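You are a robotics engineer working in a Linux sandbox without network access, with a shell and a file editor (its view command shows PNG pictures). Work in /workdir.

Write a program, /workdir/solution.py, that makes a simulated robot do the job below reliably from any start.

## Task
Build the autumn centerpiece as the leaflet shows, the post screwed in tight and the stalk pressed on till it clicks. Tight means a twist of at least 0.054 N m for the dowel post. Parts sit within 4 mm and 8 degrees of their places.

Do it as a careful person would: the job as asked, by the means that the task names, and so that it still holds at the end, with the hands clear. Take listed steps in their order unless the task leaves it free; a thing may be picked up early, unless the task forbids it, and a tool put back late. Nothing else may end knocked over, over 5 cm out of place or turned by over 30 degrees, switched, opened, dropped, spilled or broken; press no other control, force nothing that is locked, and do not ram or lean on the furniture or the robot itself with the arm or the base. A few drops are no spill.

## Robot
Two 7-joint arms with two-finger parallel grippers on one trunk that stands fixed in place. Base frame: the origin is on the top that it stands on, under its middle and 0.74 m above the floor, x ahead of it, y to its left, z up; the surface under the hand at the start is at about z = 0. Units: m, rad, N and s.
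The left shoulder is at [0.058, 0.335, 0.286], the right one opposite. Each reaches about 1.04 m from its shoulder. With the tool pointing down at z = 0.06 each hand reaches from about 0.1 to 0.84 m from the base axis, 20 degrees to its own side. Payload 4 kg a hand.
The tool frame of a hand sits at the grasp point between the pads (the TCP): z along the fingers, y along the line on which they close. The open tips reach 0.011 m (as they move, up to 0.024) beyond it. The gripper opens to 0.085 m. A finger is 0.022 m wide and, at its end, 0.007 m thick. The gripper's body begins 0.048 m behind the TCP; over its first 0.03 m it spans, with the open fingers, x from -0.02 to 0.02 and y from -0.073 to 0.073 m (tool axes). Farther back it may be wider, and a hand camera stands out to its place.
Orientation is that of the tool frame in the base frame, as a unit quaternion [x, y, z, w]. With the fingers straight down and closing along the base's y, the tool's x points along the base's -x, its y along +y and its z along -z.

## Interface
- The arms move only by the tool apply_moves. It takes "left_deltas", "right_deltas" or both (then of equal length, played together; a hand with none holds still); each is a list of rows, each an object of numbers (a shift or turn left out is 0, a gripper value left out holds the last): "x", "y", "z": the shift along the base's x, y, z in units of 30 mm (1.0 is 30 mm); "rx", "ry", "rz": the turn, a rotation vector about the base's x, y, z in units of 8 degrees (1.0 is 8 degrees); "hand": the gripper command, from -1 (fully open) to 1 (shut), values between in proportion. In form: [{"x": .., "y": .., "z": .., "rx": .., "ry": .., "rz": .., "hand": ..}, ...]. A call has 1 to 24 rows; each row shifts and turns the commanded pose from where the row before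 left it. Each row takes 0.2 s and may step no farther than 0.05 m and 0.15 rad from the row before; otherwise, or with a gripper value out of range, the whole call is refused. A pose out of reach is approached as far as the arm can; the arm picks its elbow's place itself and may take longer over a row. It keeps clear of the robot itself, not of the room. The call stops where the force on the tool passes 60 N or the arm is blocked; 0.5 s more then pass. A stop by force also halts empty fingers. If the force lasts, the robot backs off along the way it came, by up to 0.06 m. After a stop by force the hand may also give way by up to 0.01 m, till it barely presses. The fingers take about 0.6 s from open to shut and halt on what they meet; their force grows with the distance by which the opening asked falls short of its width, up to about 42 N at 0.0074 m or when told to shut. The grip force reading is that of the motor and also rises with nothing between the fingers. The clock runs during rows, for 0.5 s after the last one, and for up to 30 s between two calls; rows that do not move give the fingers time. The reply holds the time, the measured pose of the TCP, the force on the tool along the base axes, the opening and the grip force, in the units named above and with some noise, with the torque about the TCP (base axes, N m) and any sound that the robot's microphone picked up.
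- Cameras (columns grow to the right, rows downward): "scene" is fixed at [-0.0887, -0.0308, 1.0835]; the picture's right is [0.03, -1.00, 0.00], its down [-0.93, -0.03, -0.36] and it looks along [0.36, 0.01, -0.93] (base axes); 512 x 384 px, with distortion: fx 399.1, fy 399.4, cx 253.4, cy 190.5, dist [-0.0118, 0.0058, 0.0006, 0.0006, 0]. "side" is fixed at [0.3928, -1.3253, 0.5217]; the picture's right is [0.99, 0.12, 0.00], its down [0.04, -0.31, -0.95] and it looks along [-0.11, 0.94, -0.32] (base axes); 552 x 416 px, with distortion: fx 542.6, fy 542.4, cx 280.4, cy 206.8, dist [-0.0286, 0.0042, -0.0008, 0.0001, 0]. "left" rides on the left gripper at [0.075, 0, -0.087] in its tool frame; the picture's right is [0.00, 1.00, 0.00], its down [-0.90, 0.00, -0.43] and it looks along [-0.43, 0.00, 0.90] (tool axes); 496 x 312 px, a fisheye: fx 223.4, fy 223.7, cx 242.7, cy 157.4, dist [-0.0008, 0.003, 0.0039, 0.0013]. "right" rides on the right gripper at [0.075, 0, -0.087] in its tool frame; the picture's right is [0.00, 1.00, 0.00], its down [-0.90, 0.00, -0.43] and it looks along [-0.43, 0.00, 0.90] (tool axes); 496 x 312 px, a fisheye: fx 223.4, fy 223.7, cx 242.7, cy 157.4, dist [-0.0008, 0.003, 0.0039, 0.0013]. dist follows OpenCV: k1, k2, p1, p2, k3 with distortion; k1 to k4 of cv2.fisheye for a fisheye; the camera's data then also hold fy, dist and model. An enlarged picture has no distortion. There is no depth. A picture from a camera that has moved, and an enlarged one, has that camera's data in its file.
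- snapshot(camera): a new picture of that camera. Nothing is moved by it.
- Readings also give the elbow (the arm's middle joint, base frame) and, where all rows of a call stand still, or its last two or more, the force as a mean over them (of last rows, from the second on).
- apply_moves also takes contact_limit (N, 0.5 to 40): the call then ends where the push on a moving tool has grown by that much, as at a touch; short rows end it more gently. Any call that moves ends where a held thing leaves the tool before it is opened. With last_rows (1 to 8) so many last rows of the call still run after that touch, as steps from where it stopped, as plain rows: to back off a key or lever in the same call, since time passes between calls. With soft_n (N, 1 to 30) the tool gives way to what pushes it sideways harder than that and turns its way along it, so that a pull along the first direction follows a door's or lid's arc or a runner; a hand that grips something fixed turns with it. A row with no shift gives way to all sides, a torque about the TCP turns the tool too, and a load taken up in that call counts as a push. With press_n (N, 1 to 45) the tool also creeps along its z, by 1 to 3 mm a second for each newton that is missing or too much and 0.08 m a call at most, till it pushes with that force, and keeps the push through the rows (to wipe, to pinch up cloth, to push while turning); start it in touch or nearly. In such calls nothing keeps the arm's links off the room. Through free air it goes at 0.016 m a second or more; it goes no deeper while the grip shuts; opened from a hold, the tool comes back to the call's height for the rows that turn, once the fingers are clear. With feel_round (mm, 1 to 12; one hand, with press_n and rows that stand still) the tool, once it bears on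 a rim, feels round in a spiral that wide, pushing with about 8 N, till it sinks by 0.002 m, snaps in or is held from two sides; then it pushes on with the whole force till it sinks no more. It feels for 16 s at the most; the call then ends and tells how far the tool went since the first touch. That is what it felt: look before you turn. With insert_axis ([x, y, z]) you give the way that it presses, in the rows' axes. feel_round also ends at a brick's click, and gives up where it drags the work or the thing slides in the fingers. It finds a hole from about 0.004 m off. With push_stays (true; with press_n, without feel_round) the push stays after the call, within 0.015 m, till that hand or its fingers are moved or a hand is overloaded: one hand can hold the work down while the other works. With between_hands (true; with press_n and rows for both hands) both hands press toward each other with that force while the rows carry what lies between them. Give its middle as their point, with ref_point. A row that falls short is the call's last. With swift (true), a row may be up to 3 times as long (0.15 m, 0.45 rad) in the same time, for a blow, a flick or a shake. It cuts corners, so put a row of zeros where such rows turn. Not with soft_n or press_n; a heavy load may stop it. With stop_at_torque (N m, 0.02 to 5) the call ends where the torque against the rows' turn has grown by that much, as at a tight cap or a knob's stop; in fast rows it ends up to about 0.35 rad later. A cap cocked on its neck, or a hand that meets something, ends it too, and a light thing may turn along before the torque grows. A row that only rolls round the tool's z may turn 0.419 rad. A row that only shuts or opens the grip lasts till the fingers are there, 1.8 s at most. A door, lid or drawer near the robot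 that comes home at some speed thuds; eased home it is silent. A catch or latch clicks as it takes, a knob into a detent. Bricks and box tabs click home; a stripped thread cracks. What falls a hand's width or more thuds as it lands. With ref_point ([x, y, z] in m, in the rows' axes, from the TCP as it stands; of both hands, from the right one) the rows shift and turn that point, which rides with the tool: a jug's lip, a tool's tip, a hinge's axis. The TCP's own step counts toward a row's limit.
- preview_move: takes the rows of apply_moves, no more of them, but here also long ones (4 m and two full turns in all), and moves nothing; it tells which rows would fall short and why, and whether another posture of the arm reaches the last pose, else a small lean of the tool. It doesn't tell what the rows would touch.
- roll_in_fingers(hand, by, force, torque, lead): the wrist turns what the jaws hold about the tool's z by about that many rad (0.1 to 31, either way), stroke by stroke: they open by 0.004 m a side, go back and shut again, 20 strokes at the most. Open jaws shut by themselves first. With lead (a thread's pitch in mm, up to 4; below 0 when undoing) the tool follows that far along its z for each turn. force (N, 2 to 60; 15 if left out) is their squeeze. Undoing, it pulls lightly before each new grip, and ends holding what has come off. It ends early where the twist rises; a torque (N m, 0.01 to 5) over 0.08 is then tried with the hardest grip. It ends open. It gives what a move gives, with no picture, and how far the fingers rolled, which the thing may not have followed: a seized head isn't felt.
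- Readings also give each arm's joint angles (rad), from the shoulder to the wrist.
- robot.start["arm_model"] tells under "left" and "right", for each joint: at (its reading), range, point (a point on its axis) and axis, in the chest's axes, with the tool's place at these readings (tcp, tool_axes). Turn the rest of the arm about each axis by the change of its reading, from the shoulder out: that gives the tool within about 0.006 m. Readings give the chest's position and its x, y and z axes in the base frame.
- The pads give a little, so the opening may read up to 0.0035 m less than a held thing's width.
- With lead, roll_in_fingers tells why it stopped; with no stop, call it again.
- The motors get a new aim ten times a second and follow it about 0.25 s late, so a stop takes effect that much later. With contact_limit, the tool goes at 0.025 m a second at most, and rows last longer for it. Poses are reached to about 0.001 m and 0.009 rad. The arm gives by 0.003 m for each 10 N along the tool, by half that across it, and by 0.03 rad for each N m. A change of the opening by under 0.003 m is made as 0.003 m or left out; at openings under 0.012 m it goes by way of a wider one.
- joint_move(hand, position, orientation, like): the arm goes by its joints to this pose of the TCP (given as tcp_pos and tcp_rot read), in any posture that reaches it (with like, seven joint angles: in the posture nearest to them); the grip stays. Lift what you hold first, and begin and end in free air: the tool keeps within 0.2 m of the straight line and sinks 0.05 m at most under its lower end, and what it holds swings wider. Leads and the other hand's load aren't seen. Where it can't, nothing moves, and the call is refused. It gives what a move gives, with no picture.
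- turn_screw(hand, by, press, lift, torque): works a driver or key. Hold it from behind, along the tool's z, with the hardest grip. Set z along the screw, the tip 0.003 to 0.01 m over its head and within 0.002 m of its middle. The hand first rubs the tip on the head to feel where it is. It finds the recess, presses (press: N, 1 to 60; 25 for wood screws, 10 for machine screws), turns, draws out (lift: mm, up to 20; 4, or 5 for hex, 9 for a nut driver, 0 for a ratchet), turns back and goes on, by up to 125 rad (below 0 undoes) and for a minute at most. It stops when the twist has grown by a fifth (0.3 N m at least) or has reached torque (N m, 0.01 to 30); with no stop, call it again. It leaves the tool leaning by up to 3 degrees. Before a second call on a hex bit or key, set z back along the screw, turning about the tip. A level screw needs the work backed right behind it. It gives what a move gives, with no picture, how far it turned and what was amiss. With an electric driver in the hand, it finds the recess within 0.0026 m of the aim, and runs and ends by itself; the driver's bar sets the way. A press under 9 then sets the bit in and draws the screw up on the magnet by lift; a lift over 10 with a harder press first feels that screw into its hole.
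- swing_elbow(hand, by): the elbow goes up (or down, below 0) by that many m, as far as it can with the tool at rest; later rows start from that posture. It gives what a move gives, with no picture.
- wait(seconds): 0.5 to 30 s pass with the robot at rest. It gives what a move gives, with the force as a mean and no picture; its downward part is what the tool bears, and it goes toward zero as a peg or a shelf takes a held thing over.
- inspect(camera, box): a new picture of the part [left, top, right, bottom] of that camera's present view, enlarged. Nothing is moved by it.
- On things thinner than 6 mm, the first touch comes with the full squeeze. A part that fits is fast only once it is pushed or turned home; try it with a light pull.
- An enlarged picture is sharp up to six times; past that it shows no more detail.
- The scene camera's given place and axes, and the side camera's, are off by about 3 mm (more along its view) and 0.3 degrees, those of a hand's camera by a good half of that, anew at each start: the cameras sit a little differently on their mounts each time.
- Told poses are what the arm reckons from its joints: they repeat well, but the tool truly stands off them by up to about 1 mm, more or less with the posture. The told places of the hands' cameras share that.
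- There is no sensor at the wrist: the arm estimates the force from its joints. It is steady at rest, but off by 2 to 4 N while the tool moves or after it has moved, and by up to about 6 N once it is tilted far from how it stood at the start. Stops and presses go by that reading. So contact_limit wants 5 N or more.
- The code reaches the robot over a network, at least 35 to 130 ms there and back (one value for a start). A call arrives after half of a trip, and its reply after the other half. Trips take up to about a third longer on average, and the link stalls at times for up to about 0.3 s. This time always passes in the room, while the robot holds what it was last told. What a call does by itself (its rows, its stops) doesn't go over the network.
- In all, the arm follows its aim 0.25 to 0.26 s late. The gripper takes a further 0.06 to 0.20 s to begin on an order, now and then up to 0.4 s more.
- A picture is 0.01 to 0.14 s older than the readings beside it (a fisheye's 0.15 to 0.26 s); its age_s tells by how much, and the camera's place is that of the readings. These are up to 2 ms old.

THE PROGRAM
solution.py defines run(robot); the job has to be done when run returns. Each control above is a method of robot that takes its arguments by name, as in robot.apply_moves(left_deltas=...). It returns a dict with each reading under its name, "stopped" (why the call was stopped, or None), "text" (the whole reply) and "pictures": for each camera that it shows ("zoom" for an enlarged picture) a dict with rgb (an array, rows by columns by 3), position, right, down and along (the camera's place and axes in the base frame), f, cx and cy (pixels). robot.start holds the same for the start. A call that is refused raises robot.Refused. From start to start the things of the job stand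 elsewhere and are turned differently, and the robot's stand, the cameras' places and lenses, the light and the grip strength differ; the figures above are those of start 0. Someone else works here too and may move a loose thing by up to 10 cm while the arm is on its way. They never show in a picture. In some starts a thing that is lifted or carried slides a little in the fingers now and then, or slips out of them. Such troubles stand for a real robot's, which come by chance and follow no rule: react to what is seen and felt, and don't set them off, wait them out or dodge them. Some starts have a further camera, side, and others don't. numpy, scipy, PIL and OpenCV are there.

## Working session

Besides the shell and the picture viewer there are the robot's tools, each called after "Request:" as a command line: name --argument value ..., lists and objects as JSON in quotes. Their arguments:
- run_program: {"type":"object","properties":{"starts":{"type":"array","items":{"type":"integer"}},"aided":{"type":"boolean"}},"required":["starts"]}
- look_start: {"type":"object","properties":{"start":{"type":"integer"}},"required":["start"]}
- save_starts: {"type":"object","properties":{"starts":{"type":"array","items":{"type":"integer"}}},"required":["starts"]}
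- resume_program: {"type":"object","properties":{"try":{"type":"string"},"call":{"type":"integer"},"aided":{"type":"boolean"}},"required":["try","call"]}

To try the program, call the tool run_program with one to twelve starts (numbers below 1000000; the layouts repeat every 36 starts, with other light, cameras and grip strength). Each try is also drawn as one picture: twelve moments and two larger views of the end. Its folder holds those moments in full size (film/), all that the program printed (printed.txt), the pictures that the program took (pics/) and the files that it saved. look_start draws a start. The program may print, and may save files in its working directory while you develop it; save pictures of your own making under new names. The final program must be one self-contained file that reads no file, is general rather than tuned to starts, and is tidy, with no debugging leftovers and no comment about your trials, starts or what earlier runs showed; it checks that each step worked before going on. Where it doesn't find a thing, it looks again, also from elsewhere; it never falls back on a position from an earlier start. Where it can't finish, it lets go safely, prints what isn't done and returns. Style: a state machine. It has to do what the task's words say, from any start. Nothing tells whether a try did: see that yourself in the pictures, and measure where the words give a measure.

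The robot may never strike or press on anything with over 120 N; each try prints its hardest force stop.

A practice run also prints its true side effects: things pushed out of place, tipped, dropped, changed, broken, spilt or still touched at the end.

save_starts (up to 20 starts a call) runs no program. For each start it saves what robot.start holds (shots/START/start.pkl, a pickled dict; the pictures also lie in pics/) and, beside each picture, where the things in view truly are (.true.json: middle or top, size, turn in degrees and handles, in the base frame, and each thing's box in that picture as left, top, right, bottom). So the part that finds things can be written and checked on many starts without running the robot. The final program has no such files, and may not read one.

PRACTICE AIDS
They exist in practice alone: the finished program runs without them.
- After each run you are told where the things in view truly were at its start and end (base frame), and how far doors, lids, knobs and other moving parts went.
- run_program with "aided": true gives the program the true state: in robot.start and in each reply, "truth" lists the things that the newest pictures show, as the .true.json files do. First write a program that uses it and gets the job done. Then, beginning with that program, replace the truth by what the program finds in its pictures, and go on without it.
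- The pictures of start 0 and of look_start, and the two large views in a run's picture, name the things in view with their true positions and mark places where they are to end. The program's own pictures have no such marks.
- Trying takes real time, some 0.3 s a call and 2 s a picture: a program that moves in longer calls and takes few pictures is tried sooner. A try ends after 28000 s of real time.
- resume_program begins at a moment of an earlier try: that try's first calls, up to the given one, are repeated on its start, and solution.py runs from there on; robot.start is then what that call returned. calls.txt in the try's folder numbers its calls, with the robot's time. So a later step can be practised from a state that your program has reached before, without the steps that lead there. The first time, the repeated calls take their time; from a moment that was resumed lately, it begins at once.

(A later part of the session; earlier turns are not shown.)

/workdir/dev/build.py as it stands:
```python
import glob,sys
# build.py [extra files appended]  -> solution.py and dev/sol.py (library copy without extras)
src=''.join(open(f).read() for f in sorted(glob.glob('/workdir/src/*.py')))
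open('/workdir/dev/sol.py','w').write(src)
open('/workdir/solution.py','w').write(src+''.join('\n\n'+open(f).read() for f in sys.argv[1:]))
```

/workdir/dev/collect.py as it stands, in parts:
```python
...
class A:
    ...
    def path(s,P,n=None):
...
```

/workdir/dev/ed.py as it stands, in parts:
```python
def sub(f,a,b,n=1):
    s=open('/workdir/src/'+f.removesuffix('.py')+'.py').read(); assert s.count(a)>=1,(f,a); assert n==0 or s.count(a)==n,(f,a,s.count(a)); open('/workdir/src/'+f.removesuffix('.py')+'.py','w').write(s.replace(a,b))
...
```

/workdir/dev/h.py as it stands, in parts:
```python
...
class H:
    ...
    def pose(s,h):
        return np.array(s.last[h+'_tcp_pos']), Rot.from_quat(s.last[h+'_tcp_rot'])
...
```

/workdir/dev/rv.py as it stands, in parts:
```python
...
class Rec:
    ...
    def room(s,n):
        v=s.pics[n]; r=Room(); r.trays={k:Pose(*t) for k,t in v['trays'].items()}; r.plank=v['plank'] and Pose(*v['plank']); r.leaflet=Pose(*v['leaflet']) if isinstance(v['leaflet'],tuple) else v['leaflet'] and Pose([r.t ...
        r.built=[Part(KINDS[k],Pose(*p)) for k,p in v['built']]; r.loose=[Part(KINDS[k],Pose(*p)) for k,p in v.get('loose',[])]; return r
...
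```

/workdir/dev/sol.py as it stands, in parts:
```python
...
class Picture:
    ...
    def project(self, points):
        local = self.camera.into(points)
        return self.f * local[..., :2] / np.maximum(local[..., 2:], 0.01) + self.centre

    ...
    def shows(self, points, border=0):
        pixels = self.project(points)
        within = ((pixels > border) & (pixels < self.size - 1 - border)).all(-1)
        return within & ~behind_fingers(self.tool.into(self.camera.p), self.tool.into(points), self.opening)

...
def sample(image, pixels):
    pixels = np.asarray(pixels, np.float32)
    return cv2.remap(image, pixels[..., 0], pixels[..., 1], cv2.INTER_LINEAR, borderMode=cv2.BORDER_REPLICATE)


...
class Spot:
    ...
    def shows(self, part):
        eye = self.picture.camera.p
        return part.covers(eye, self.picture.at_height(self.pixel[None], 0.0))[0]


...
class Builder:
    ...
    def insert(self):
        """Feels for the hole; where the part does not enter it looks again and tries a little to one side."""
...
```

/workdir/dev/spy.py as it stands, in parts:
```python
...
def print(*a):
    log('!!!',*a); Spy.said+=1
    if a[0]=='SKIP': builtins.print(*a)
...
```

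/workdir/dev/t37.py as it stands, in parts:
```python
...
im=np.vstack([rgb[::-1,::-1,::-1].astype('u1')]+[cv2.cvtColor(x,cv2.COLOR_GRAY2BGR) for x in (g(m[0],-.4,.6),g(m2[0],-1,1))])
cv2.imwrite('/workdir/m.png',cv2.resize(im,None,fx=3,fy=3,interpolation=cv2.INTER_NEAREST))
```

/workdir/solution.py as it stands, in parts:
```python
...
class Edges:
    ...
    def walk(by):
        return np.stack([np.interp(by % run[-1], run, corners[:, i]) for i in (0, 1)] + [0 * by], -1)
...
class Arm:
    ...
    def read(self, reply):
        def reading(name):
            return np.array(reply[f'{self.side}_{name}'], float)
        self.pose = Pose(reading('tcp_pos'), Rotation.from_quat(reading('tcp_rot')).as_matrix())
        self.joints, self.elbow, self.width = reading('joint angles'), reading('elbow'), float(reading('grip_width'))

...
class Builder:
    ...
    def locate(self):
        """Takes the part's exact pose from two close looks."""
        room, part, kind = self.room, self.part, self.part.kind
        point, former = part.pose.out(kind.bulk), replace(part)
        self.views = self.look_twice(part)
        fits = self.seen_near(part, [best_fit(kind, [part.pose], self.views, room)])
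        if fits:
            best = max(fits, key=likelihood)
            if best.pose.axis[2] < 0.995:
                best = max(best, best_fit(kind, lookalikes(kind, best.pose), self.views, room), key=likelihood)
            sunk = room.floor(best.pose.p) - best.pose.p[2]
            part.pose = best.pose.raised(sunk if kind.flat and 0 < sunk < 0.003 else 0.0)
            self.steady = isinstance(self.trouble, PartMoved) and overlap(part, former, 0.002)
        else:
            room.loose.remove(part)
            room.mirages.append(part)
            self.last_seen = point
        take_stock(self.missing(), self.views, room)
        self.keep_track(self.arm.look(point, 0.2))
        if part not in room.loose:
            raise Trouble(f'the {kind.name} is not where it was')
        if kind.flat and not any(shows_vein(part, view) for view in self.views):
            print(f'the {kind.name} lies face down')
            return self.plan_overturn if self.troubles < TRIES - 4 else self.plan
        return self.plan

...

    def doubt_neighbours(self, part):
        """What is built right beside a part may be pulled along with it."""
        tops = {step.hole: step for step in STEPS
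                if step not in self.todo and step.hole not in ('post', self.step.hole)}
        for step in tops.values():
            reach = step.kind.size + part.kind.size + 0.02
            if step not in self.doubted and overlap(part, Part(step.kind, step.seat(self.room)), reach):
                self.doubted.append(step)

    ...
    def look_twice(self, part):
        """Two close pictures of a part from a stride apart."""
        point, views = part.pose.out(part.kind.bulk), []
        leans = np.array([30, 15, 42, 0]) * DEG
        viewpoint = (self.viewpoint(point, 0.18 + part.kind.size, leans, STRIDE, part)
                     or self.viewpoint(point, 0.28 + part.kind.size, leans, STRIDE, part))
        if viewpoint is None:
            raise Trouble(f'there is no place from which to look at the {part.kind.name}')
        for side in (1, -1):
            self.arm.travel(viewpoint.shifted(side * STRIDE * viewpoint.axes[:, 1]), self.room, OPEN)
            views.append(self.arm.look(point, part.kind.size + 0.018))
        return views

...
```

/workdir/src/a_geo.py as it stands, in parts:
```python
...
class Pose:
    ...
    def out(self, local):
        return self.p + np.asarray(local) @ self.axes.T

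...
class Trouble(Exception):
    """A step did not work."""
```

```bash
cd /workdir/dev && python3 - <<'EOF'
from ed import *
sub('g_job','''        else:
            room.loose.remove(part)
            room.mirages.append(part)
            self.last_seen = point
''','''        else:
            self.dismiss(part)
''')
sub('g_job','''        if viewpoint is None:
            raise Trouble(f'there is no place from which to look at the {part.kind.name}')
''','''        if viewpoint is None:
            self.dismiss(part)
            raise Trouble(f'there is no place from which to look at the {part.kind.name}')
''')
sub('g_job','''    def doubt_neighbours(self, part):''','''    def dismiss(self, part):
        """Gives up a sighting that close looks do not bear out, so that the search goes on."""
        self.room.loose.remove(part)
        self.room.mirages.append(part)
        self.last_seen = part.pose.out(part.kind.bulk)

    def doubt_neighbours(self, part):''')
EOF
cd /workdir && python3 dev/build.py && awk 'length>120' solution.py | wc -l && python3 -m pyflakes solution.py 2>&1 | head; cat src/a_geo.py src/b_kit.py; cat dev/fake.py | head -60
```

```text
0
python3.13: No module named pyflakes
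"""Builds the autumn centerpiece of the leaflet with a two-armed robot.

Lengths are metres in the base frame; tables of dimensions are written in millimetres.
"""
from dataclasses import dataclass, field, replace
from functools import cached_property, lru_cache
from itertools import product

import cv2
import numpy as np
from scipy import ndimage
from scipy.optimize import linear_sum_assignment
from scipy.spatial.transform import Rotation

MM = 0.001
DEG = np.pi / 180
UP = np.array([0.0, 0.0, 1.0])


# ---------------------------------------------------------------- geometry

def unit(v):
    v = np.asarray(v, float)
    return v / np.maximum(np.linalg.norm(v, axis=-1, keepdims=True), 1e-12)


def wrap(angle):
    return (angle + np.pi) % (2 * np.pi) - np.pi


def spin(rotation_vector):
    return Rotation.from_rotvec(rotation_vector).as_matrix()


def rotvec(matrix):
    return Rotation.from_matrix(matrix).as_rotvec()


def heading(angle):
    return np.stack([np.cos(angle), np.sin(angle), np.zeros_like(angle)], -1)


def leaning(axis):
    """The smallest turn that takes the vertical to this axis."""
    side = np.cross(UP, axis)
    if np.linalg.norm(side) < 1e-9:
        side = np.array([1.0, 0.0, 0.0])
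    return spin(unit(side) * np.arccos(np.clip(axis[2], -1, 1)))


def tool_axes(yaw, tilt=0.0):
    """Fingers down. A tilt above 0 swings them toward the azimuth yaw, which lowers the camera."""
    return spin(np.multiply.outer(yaw, UP)) @ spin([0, -tilt, 0]) @ np.diag([-1.0, 1.0, -1.0])


def yaw_of(axes):
    return np.arctan2(-axes[..., 0, 1], axes[..., 1, 1])


class Pose:
    """A place and three axes (as columns)."""

    def __init__(self, p, axes=np.eye(3)):
        self.p, self.axes = np.array(p, float), np.array(axes, float)

    @property
    def axis(self):
        return self.axes[:, 2]

    def out(self, local):
        return self.p + np.asarray(local) @ self.axes.T

    def into(self, point):
        return (np.asarray(point) - self.p) @ self.axes

    def __matmul__(self, other):
        return Pose(self.out(other.p), self.axes @ other.axes)

    def inverse(self):
        return Pose(-self.p @ self.axes, self.axes.T)

    def shifted(self, by):
        return Pose(self.p + by, self.axes)

    def raised(self, by):
        return self.shifted(by * UP)

    def gap_to(self, other):
        """How far it is from another pose; a turn counts as it shows 0.1 m away."""
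        return np.linalg.norm(other.p - self.p) + 0.1 * np.linalg.norm(rotvec(other.axes @ self.axes.T))

    def toward(self, other, share):
        turn = spin(share * rotvec(other.axes @ self.axes.T))
        return Pose(self.p + share * (other.p - self.p), turn @ self.axes)


class Trouble(Exception):
    """A step did not work."""


# ---------------------------------------------------------------- the kit

@dataclass(eq=False)
class Kind:
    """A sort of thing. Its frame has the origin at its foot and z along its axis."""
    name: str
    colours: tuple               # none where it looks like the table
    profile: np.ndarray          # (height, radius, raggedness) from foot to top
    rims: np.ndarray             # of its holes: (x, y, z, radius)
    outline: np.ndarray = None   # (x, y) round a flat thing, counterclockwise
    width: float = 0.0           # between the pads
    grip_at: float = 0.0         # height of the grip
    grip_depth: float = 0.0      # of that point behind the fingertips
    tilts: tuple = ()            # of the hand against the axis, best first
    enters: float = 0.0          # how deep it sits in its hole
    rests: tuple = ()            # the leans of its axis at which it may come to rest
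    peg: float = 0.0             # the length of a peg of another colour at its foot

    @property
    def flat(self):
        return self.outline is not None

    @property
    def height(self):
        return self.profile[-1, 0]

    @property
    def radius(self):
        return self.profile[:, 1].max()

    @property
    def size(self):
        """The radius of a ball round it."""
        return np.hypot(self.profile[:, 0] - self.height / 2, self.profile[:, 1]).max()

    @cached_property
    def bulk(self):
        """The middle of its volume."""
        heights = np.linspace(0, self.height, 50)
        return np.average(heights, weights=self.radius_at(heights) ** 2) * UP

    @cached_property
    def body(self):
        """Points spread through its volume."""
        random = np.random.default_rng(0)
        if self.flat:
            return np.c_[self.outline * random.uniform(0.4, 0.85, (len(self.outline), 1)),
                         np.full(len(self.outline), self.height)]
        points = random.uniform([-self.radius, -self.radius, 0], [self.radius, self.radius, self.height], (600, 3))
        return points[np.hypot(points[:, 0], points[:, 1]) < 0.85 * self.radius_at(points[:, 2])]

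    @cached_property
    def skin(self):
        """The points of its surface that it may rest on."""
        if self.flat:
            return np.vstack([np.c_[self.outline, np.zeros(len(self.outline))], [0, 0, 0]])
        return np.vstack([z * UP + r * heading(np.arange(16) * np.pi / 8) for z, r, _ in self.profile])

    def radius_at(self, heights):
        return np.interp(heights, self.profile[:, 0], self.profile[:, 1], left=0, right=0)

    def depth_under(self, lean):
        """How far it reaches below the middle of its volume when its axis leans so."""
        z, r, _ = self.profile.T
        return ((self.bulk[2] - z) * np.cos(lean) + r * np.sin(lean)).max()


def make_kind(name, colours, profile, rims=(), outline=None, grip=(0, 0, 0), tilts=(), enters=0, rests=(0, 90), peg=0):
    profile = np.array([(*row, 0.2)[:3] for row in profile]) * MM
    return Kind(name, tuple(colours.split()), profile, np.reshape(rims, (-1, 4)) * MM,
                None if outline is None else np.array(outline) * MM, *np.array(grip) * MM,
                tuple(np.multiply(tilts, DEG)), enters * MM, tuple(np.multiply(rests, DEG)), peg * MM)


def pumpkin(name, colours, radius, height, tilts):
    shape = [(0, 0.42), (0.02, 0.58), (0.08, 0.74), (0.18, 0.88), (0.33, 0.97), (0.5, 1.0)]
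    shape += [(1 - z, r) for z, r in shape[-2::-1]]
    return make_kind(name, colours, [(z * height, r * radius * 0.98, 0.022 * radius) for z, r in shape],
                     [(0, 0, z, r) for z, r in ((0, 6.5), (1, 5.5), (height - 1, 5.5), (height, 6.5))],
                     grip=(2 * radius, height / 2, 8), tilts=tilts, rests=(0, 28, 75))


def leaf(name, colours, length, width):
    share = np.linspace(0, 1, 57)[:-1]
    lobes = np.sin(np.pi * share) ** 0.78 * (0.845 + 0.155 * abs(np.sin(7 * np.pi * share)))
    edge = np.c_[(length + 1.6) * (0.5 - share), (width + 1.6) / 2 * lobes]
    return make_kind(name, colours, [(0, length / 2), (5, length / 2)], [(0, 0, 0, 5.35), (0, 0, 5, 5.35)],
                     np.vstack([edge, -edge]), (width, 2.5, 4), (-24, -22, 34, 38, 44), rests=(0,))


def dahlia(colour):
    profile = [(0, 2.4), (0.6, 3), (38, 3), (42, 5, 1), (44.5, 14.5, 2), (47, 18, 2), (53.5, 15.8, 1.5),
               (57.7, 10.8, 1.2), (60.3, 4.5, 1.2), (62, 0.5, 1.2)]
    return make_kind(f'{colour} dahlia', colour, profile, grip=(41, 50, 8), tilts=ANY_TILT, enters=16,
                     rests=(0, 70, 180), peg=38)


def board(name, colour, length, width, height, corner, rims=()):
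    angles = np.linspace(0, np.pi / 2, 6)
    quarter = np.c_[length / 2 - corner + corner * np.cos(angles), width / 2 - corner + corner * np.sin(angles)]
    half = np.vstack([quarter, quarter[::-1] * [-1, 1]])
    return make_kind(name, colour, [(0, length / 2, 0.5), (height, length / 2, 0.5)], rims, np.vstack([half, -half]),
                     (width, 0, 0))


ANY_TILT = (20, 30, 10, 40, 0, 46, -15, -30, -40, -46, 55, -55, -65, 65, -75, -90)
POST = make_kind('post', '', [(0, 2.4), (0.6, 3), (10, 3), (10.01, 5), (137, 5, 0.35), (138, 4.2)],
                 grip=(10, 124, 14), tilts=(0,), enters=10, peg=10)
LARGE_LEAF, SMALL_LEAF = leaf('large leaf', 'green', 92, 48), leaf('small leaf', 'coral red', 78, 40)
ORANGE = pumpkin('orange pumpkin', 'orange', 29, 42, (-24, 32, 38, -20, 44))
LILAC = pumpkin('lilac pumpkin', 'lilac', 24, 35, (20, 30, 10, 40, 0, -10, -20, -30, 46, -40))
CREAM = pumpkin('cream pumpkin', 'cream paper', 19, 28, ANY_TILT)
STALK = make_kind('stalk', 'olive', [(0, 10.3), (21, 7), (30.5, 7.5)], [(0, 0, 0, 6)],
                  grip=(15, 20, 8), tilts=(-75, -60, -90, -45, -30, 30, 45, 60, 75, 90, 10, -105), enters=11,
                  rests=(0, 97, 180))
CONE = make_kind('cone', 'scales', [(0, 3.4), (0.6, 4), (17, 4), (17.01, 6, 1), (20, 11, 1), (24, 17, 1),
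                                    (31, 20.3, 1), (41, 20.3, 1), (48, 18, 1), (55, 14.7, 1), (64, 8.3, 1),
                                    (68, 3.5, 1), (69, 1, 1)],
                 grip=(42.5, 32, 8), tilts=(30, 20, 40, 46, 55, 65, 10, 0) + ANY_TILT[6:], enters=17,
                 rests=(0, 104, 65), peg=17)
HOLDER = make_kind('holder', 'brass glare', [(0, 11.4), (0.6, 12), (10, 12), (10.01, 17), (14, 17), (14.01, 14.5),
                                             (28, 14.5), (32, 17)], [(0, 0, 32, 12.3), (0, 0, 31, 11.3)],
                   grip=(34, 24, 8), tilts=ANY_TILT, enters=10, rests=(0, 90, 180))
RED, YELLOW, PINK = DAHLIAS = dahlia('red'), dahlia('yellow'), dahlia('pink')
CANDLE = make_kind('candle', 'orange', [(0, 9.8), (0.7, 10.5), (98, 10.5), (108, 4), (108.01, 0.6), (116, 0.6)],
                   grip=(21, 78, 10), tilts=ANY_TILT, enters=18)

# The plank's y points to its back. Each hole: x, y, radius at the mouth.
HOLES = {'post': (0, 15, 4.25), 'cone left': (-72, 32, 5.3), 'cone right': (72, 32, 5.3),
         'holder left': (-127.5, 0, 13.3), 'holder right': (127.5, 0, 13.3),
         'dahlia left': (-60, -40, 4.3), 'dahlia middle': (0, -46.5, 4.3), 'dahlia right': (60, -40, 4.3)}
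PLANK = board('plank', 'walnut', 320, 130, 31, 22,
              [(0, 15, 31, 7.5)] + [(x, y, 31 - d, r - d) for x, y, r in HOLES.values() for d in (0, 1)])
TRAY = board('tray', 'pale', 280, 220, 9, 12)
LEAFLET = board('leaflet', 'paper cream', 420, 297, 0.5, 1)
POST_BLOCK, CANDLE_BLOCK, PEG_BLOCK, RISER = (board('block', 'pale', side, side, height, 1)
                                              for side, height in ((28, 22), (36, 19), (26, 17), (26, 9)))


@dataclass(eq=False)
class Part:
    kind: Kind
    pose: Pose

    @property
    def middle(self):
        return self.pose.out([0, 0, self.kind.height / 2])

    def covers(self, eye, points):
        """Whether it stands between the eye and these points."""
        kind, ends = self.kind, self.pose.into(points)
        sight = unit(self.pose.into(eye) - ends)
        if kind.flat:
            crossing = ends + sight * (kind.height - ends[:, 2:]) / np.maximum(sight[:, 2:], 1e-3)
            xs, ys = kind.outline[:len(kind.outline) // 2 + 1][::-1].T
            within = abs(crossing[:, 1]) < np.interp(crossing[:, 0], xs, ys, left=0, right=0)
            return within & (ends[:, 2] < kind.height - 0.0005)
        nearest = ((kind.height / 2 * UP - ends) * sight).sum(1, keepdims=True)
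        steps = np.maximum(nearest + np.linspace(-kind.size, kind.size, 40), 0.001)
        line = ends[:, None] + steps[..., None] * sight[:, None]
        radii = kind.radius_at(line[..., 2])
        return ((radii > 0) & (np.hypot(line[..., 0], line[..., 1]) < 1.06 * radii)).any(1)
# offline planning on recorded rooms
import sys; sys.path.insert(0,'/workdir/dev')
from rv import *
import sol, time
START=pickle.load(open('/workdir/shots/0/start.pkl','rb'))
class Fake:
    start=START
    class Refused(Exception): pass
    def preview_move(s,**k): return dict(text='ok')
def builder(room,step):
    B=Builder(Fake()); B.room=room; B.todo=STEPS[[s.name for s in STEPS].index(step):]
    def park(arm): arm.aim=arm.pose=room.parking(arm)
    B.park=park
    for a in(B.left,B.right): park(a); a.joints=a.posture(a.pose.p,a.pose.axes).joints(); a.width=OPEN
    return B
def recorded(run,n):
    R=Rec(run); room=R.room(n); B=builder(room,R.pics[n]['step'])
    B.part=min((p for p in room.loose if p.kind is B.step.kind),key=lambda p:np.linalg.norm(p.middle-R.pics[n]['focus']))
    return B
def describe(B):
    g=B.part.pose.inverse()@B.pick.pose
    return '%s %s tilt %.0f price %.1f w %.0f cost %.1f+%.1f open %.0f'%(B.arm.side,'stopover' if B.stopover else 'direct',np.degrees(np.arctan2(-g.axes[2,0],-g.axes[2,2])),B.pick.grip.price,B.pick.grip.width*1000,B.pick.cost,B.place.cost,B.pick.opening*1000)
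```

```bash
cd /workdir && cat > dev/t41.py <<'EOF'
import sys; sys.path.insert(0,'/workdir/dev')
from rv import *
import sol
ims=[]
for r in sys.argv[1:]:
    R=Rec(r); sv=[n for n,v in R.pics.items() if v['state']=='survey']; P=[R[n] for n in sv]
    room=R.room([n for n,v in R.pics.items() if v['state']=='locate'][0]); S=room.leaflet@sol.SHEET
    xs,ys=np.meshgrid(np.arange(-0.21,0.21,0.0008),np.arange(0.149,-0.149,-0.0008)); pts=S.out(np.dstack([xs,ys,0*xs]))
    out=np.zeros(pts.shape,'u1')
    for p in sorted(P,key=lambda p:p.shows(pts).mean()):
        m=p.shows(pts); out[m]=sol.sample(p.raw,p.project(pts))[m]
    ims.append(cv2.putText(out[...,::-1].copy(),r,(3,22),0,0.7,(255,255,0),2)[:])
cv2.imwrite('/workdir/m.png',np.vstack([np.hstack(ims[i:i+3]) for i in range(0,len(ims),3)]))
EOF
python3 dev/t41.py 034_start120 034_start127 034_start128 034_start129 034_start131 034_start144 034_start145 034_start146 034_start148
```

```text
(no output)
```

View /workdir/m.png

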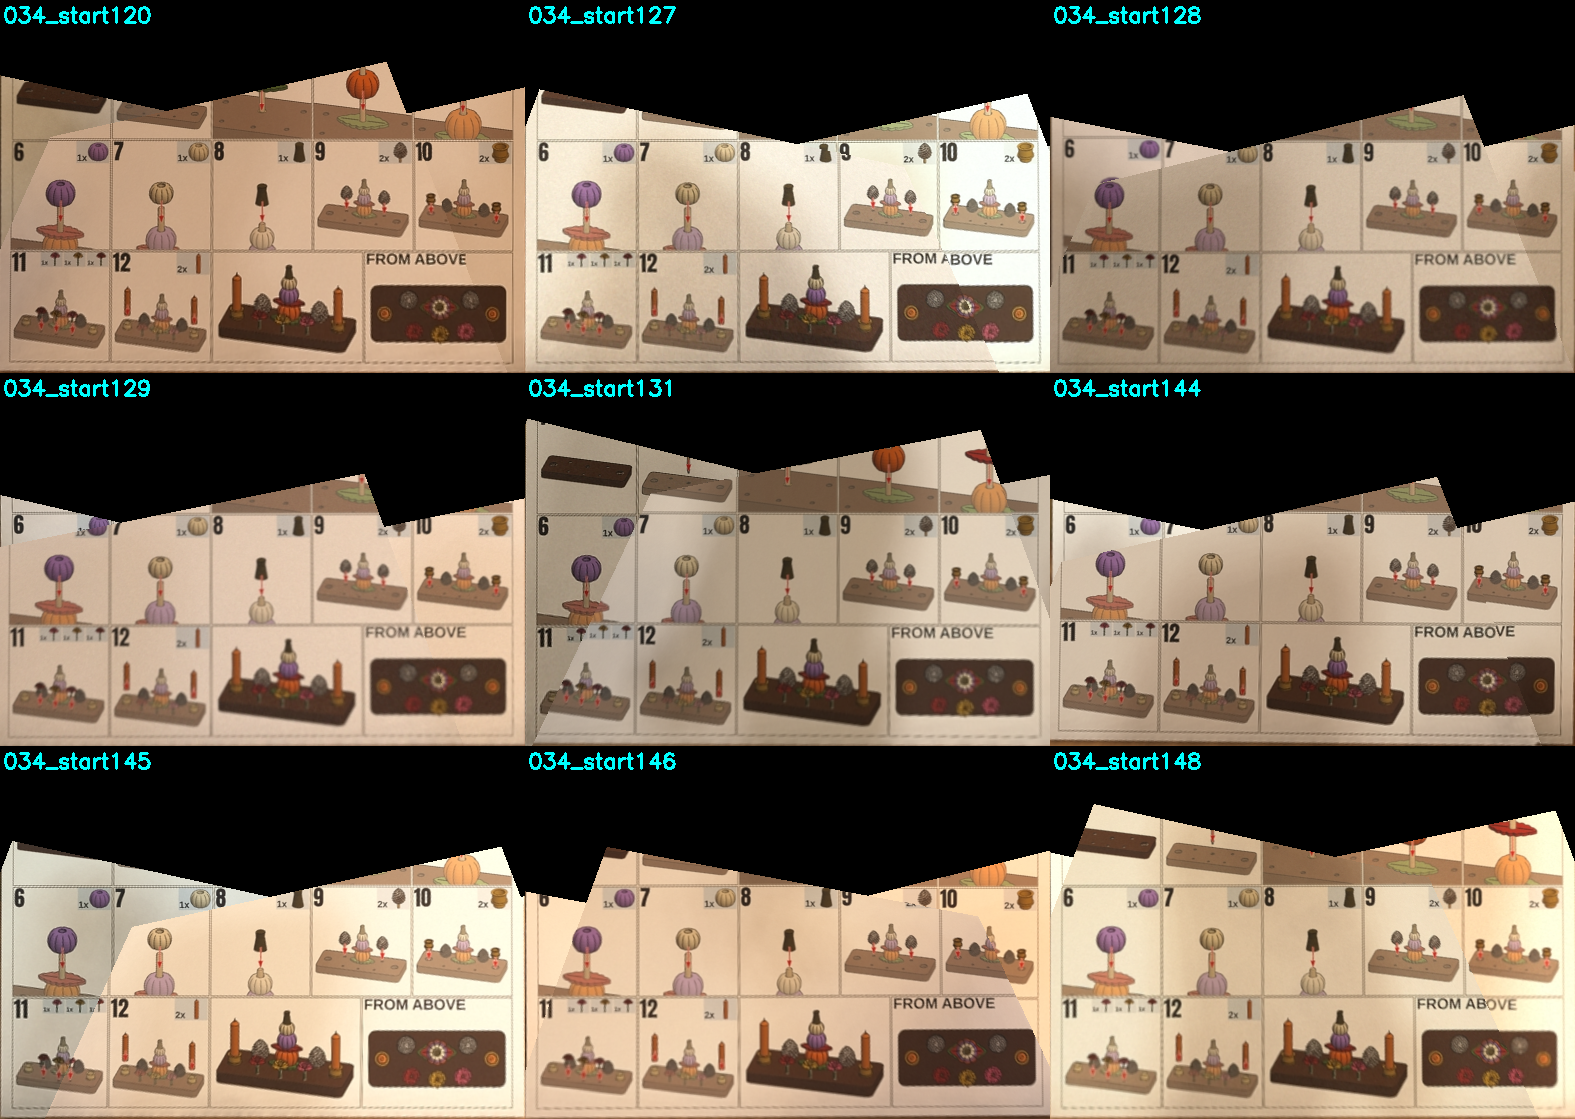

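```bash
cd /workdir && python3 dev/build.py && python3 - <<'EOF'
import ast,re,collections
s=open('solution.py').read(); t=ast.parse(s)
words=collections.Counter(re.findall(r'[A-Za-z_]\w*',s))
defs=[n.name for n in ast.walk(t) if isinstance(n,(ast.FunctionDef,ast.ClassDef))]+[n.id for n in ast.walk(t) if isinstance(n,ast.Name) and isinstance(n.ctx,ast.Store)]+[a.name for n in ast.walk(t) if isinstance(n,(ast.Import,ast.ImportFrom)) for a in n.names]
print('once only:',sorted({d for d in defs if words[d]==1}))
for f in ast.walk(t):
    if isinstance(f,ast.FunctionDef):
        st={n.id for n in ast.walk(f) if isinstance(n,ast.Name) and isinstance(n.ctx,ast.Store)}|{a.arg for a in f.args.args}
        ld={n.id for n in ast.walk(f) if isinstance(n,ast.Name) and isinstance(n.ctx,ast.Load)}
        if st-ld-{'_','self'}: print(f.name,st-ld-{'_','self'})
print(len(s.splitlines()),'lines;', [w for w in('truth','open(','pickle','Spy','Drop','imwrite') if w in s])
EOF
cp solution.py dev/final_a.py
```

```text
once only: ['__matmul__', 'numpy']
2413 lines; []
```

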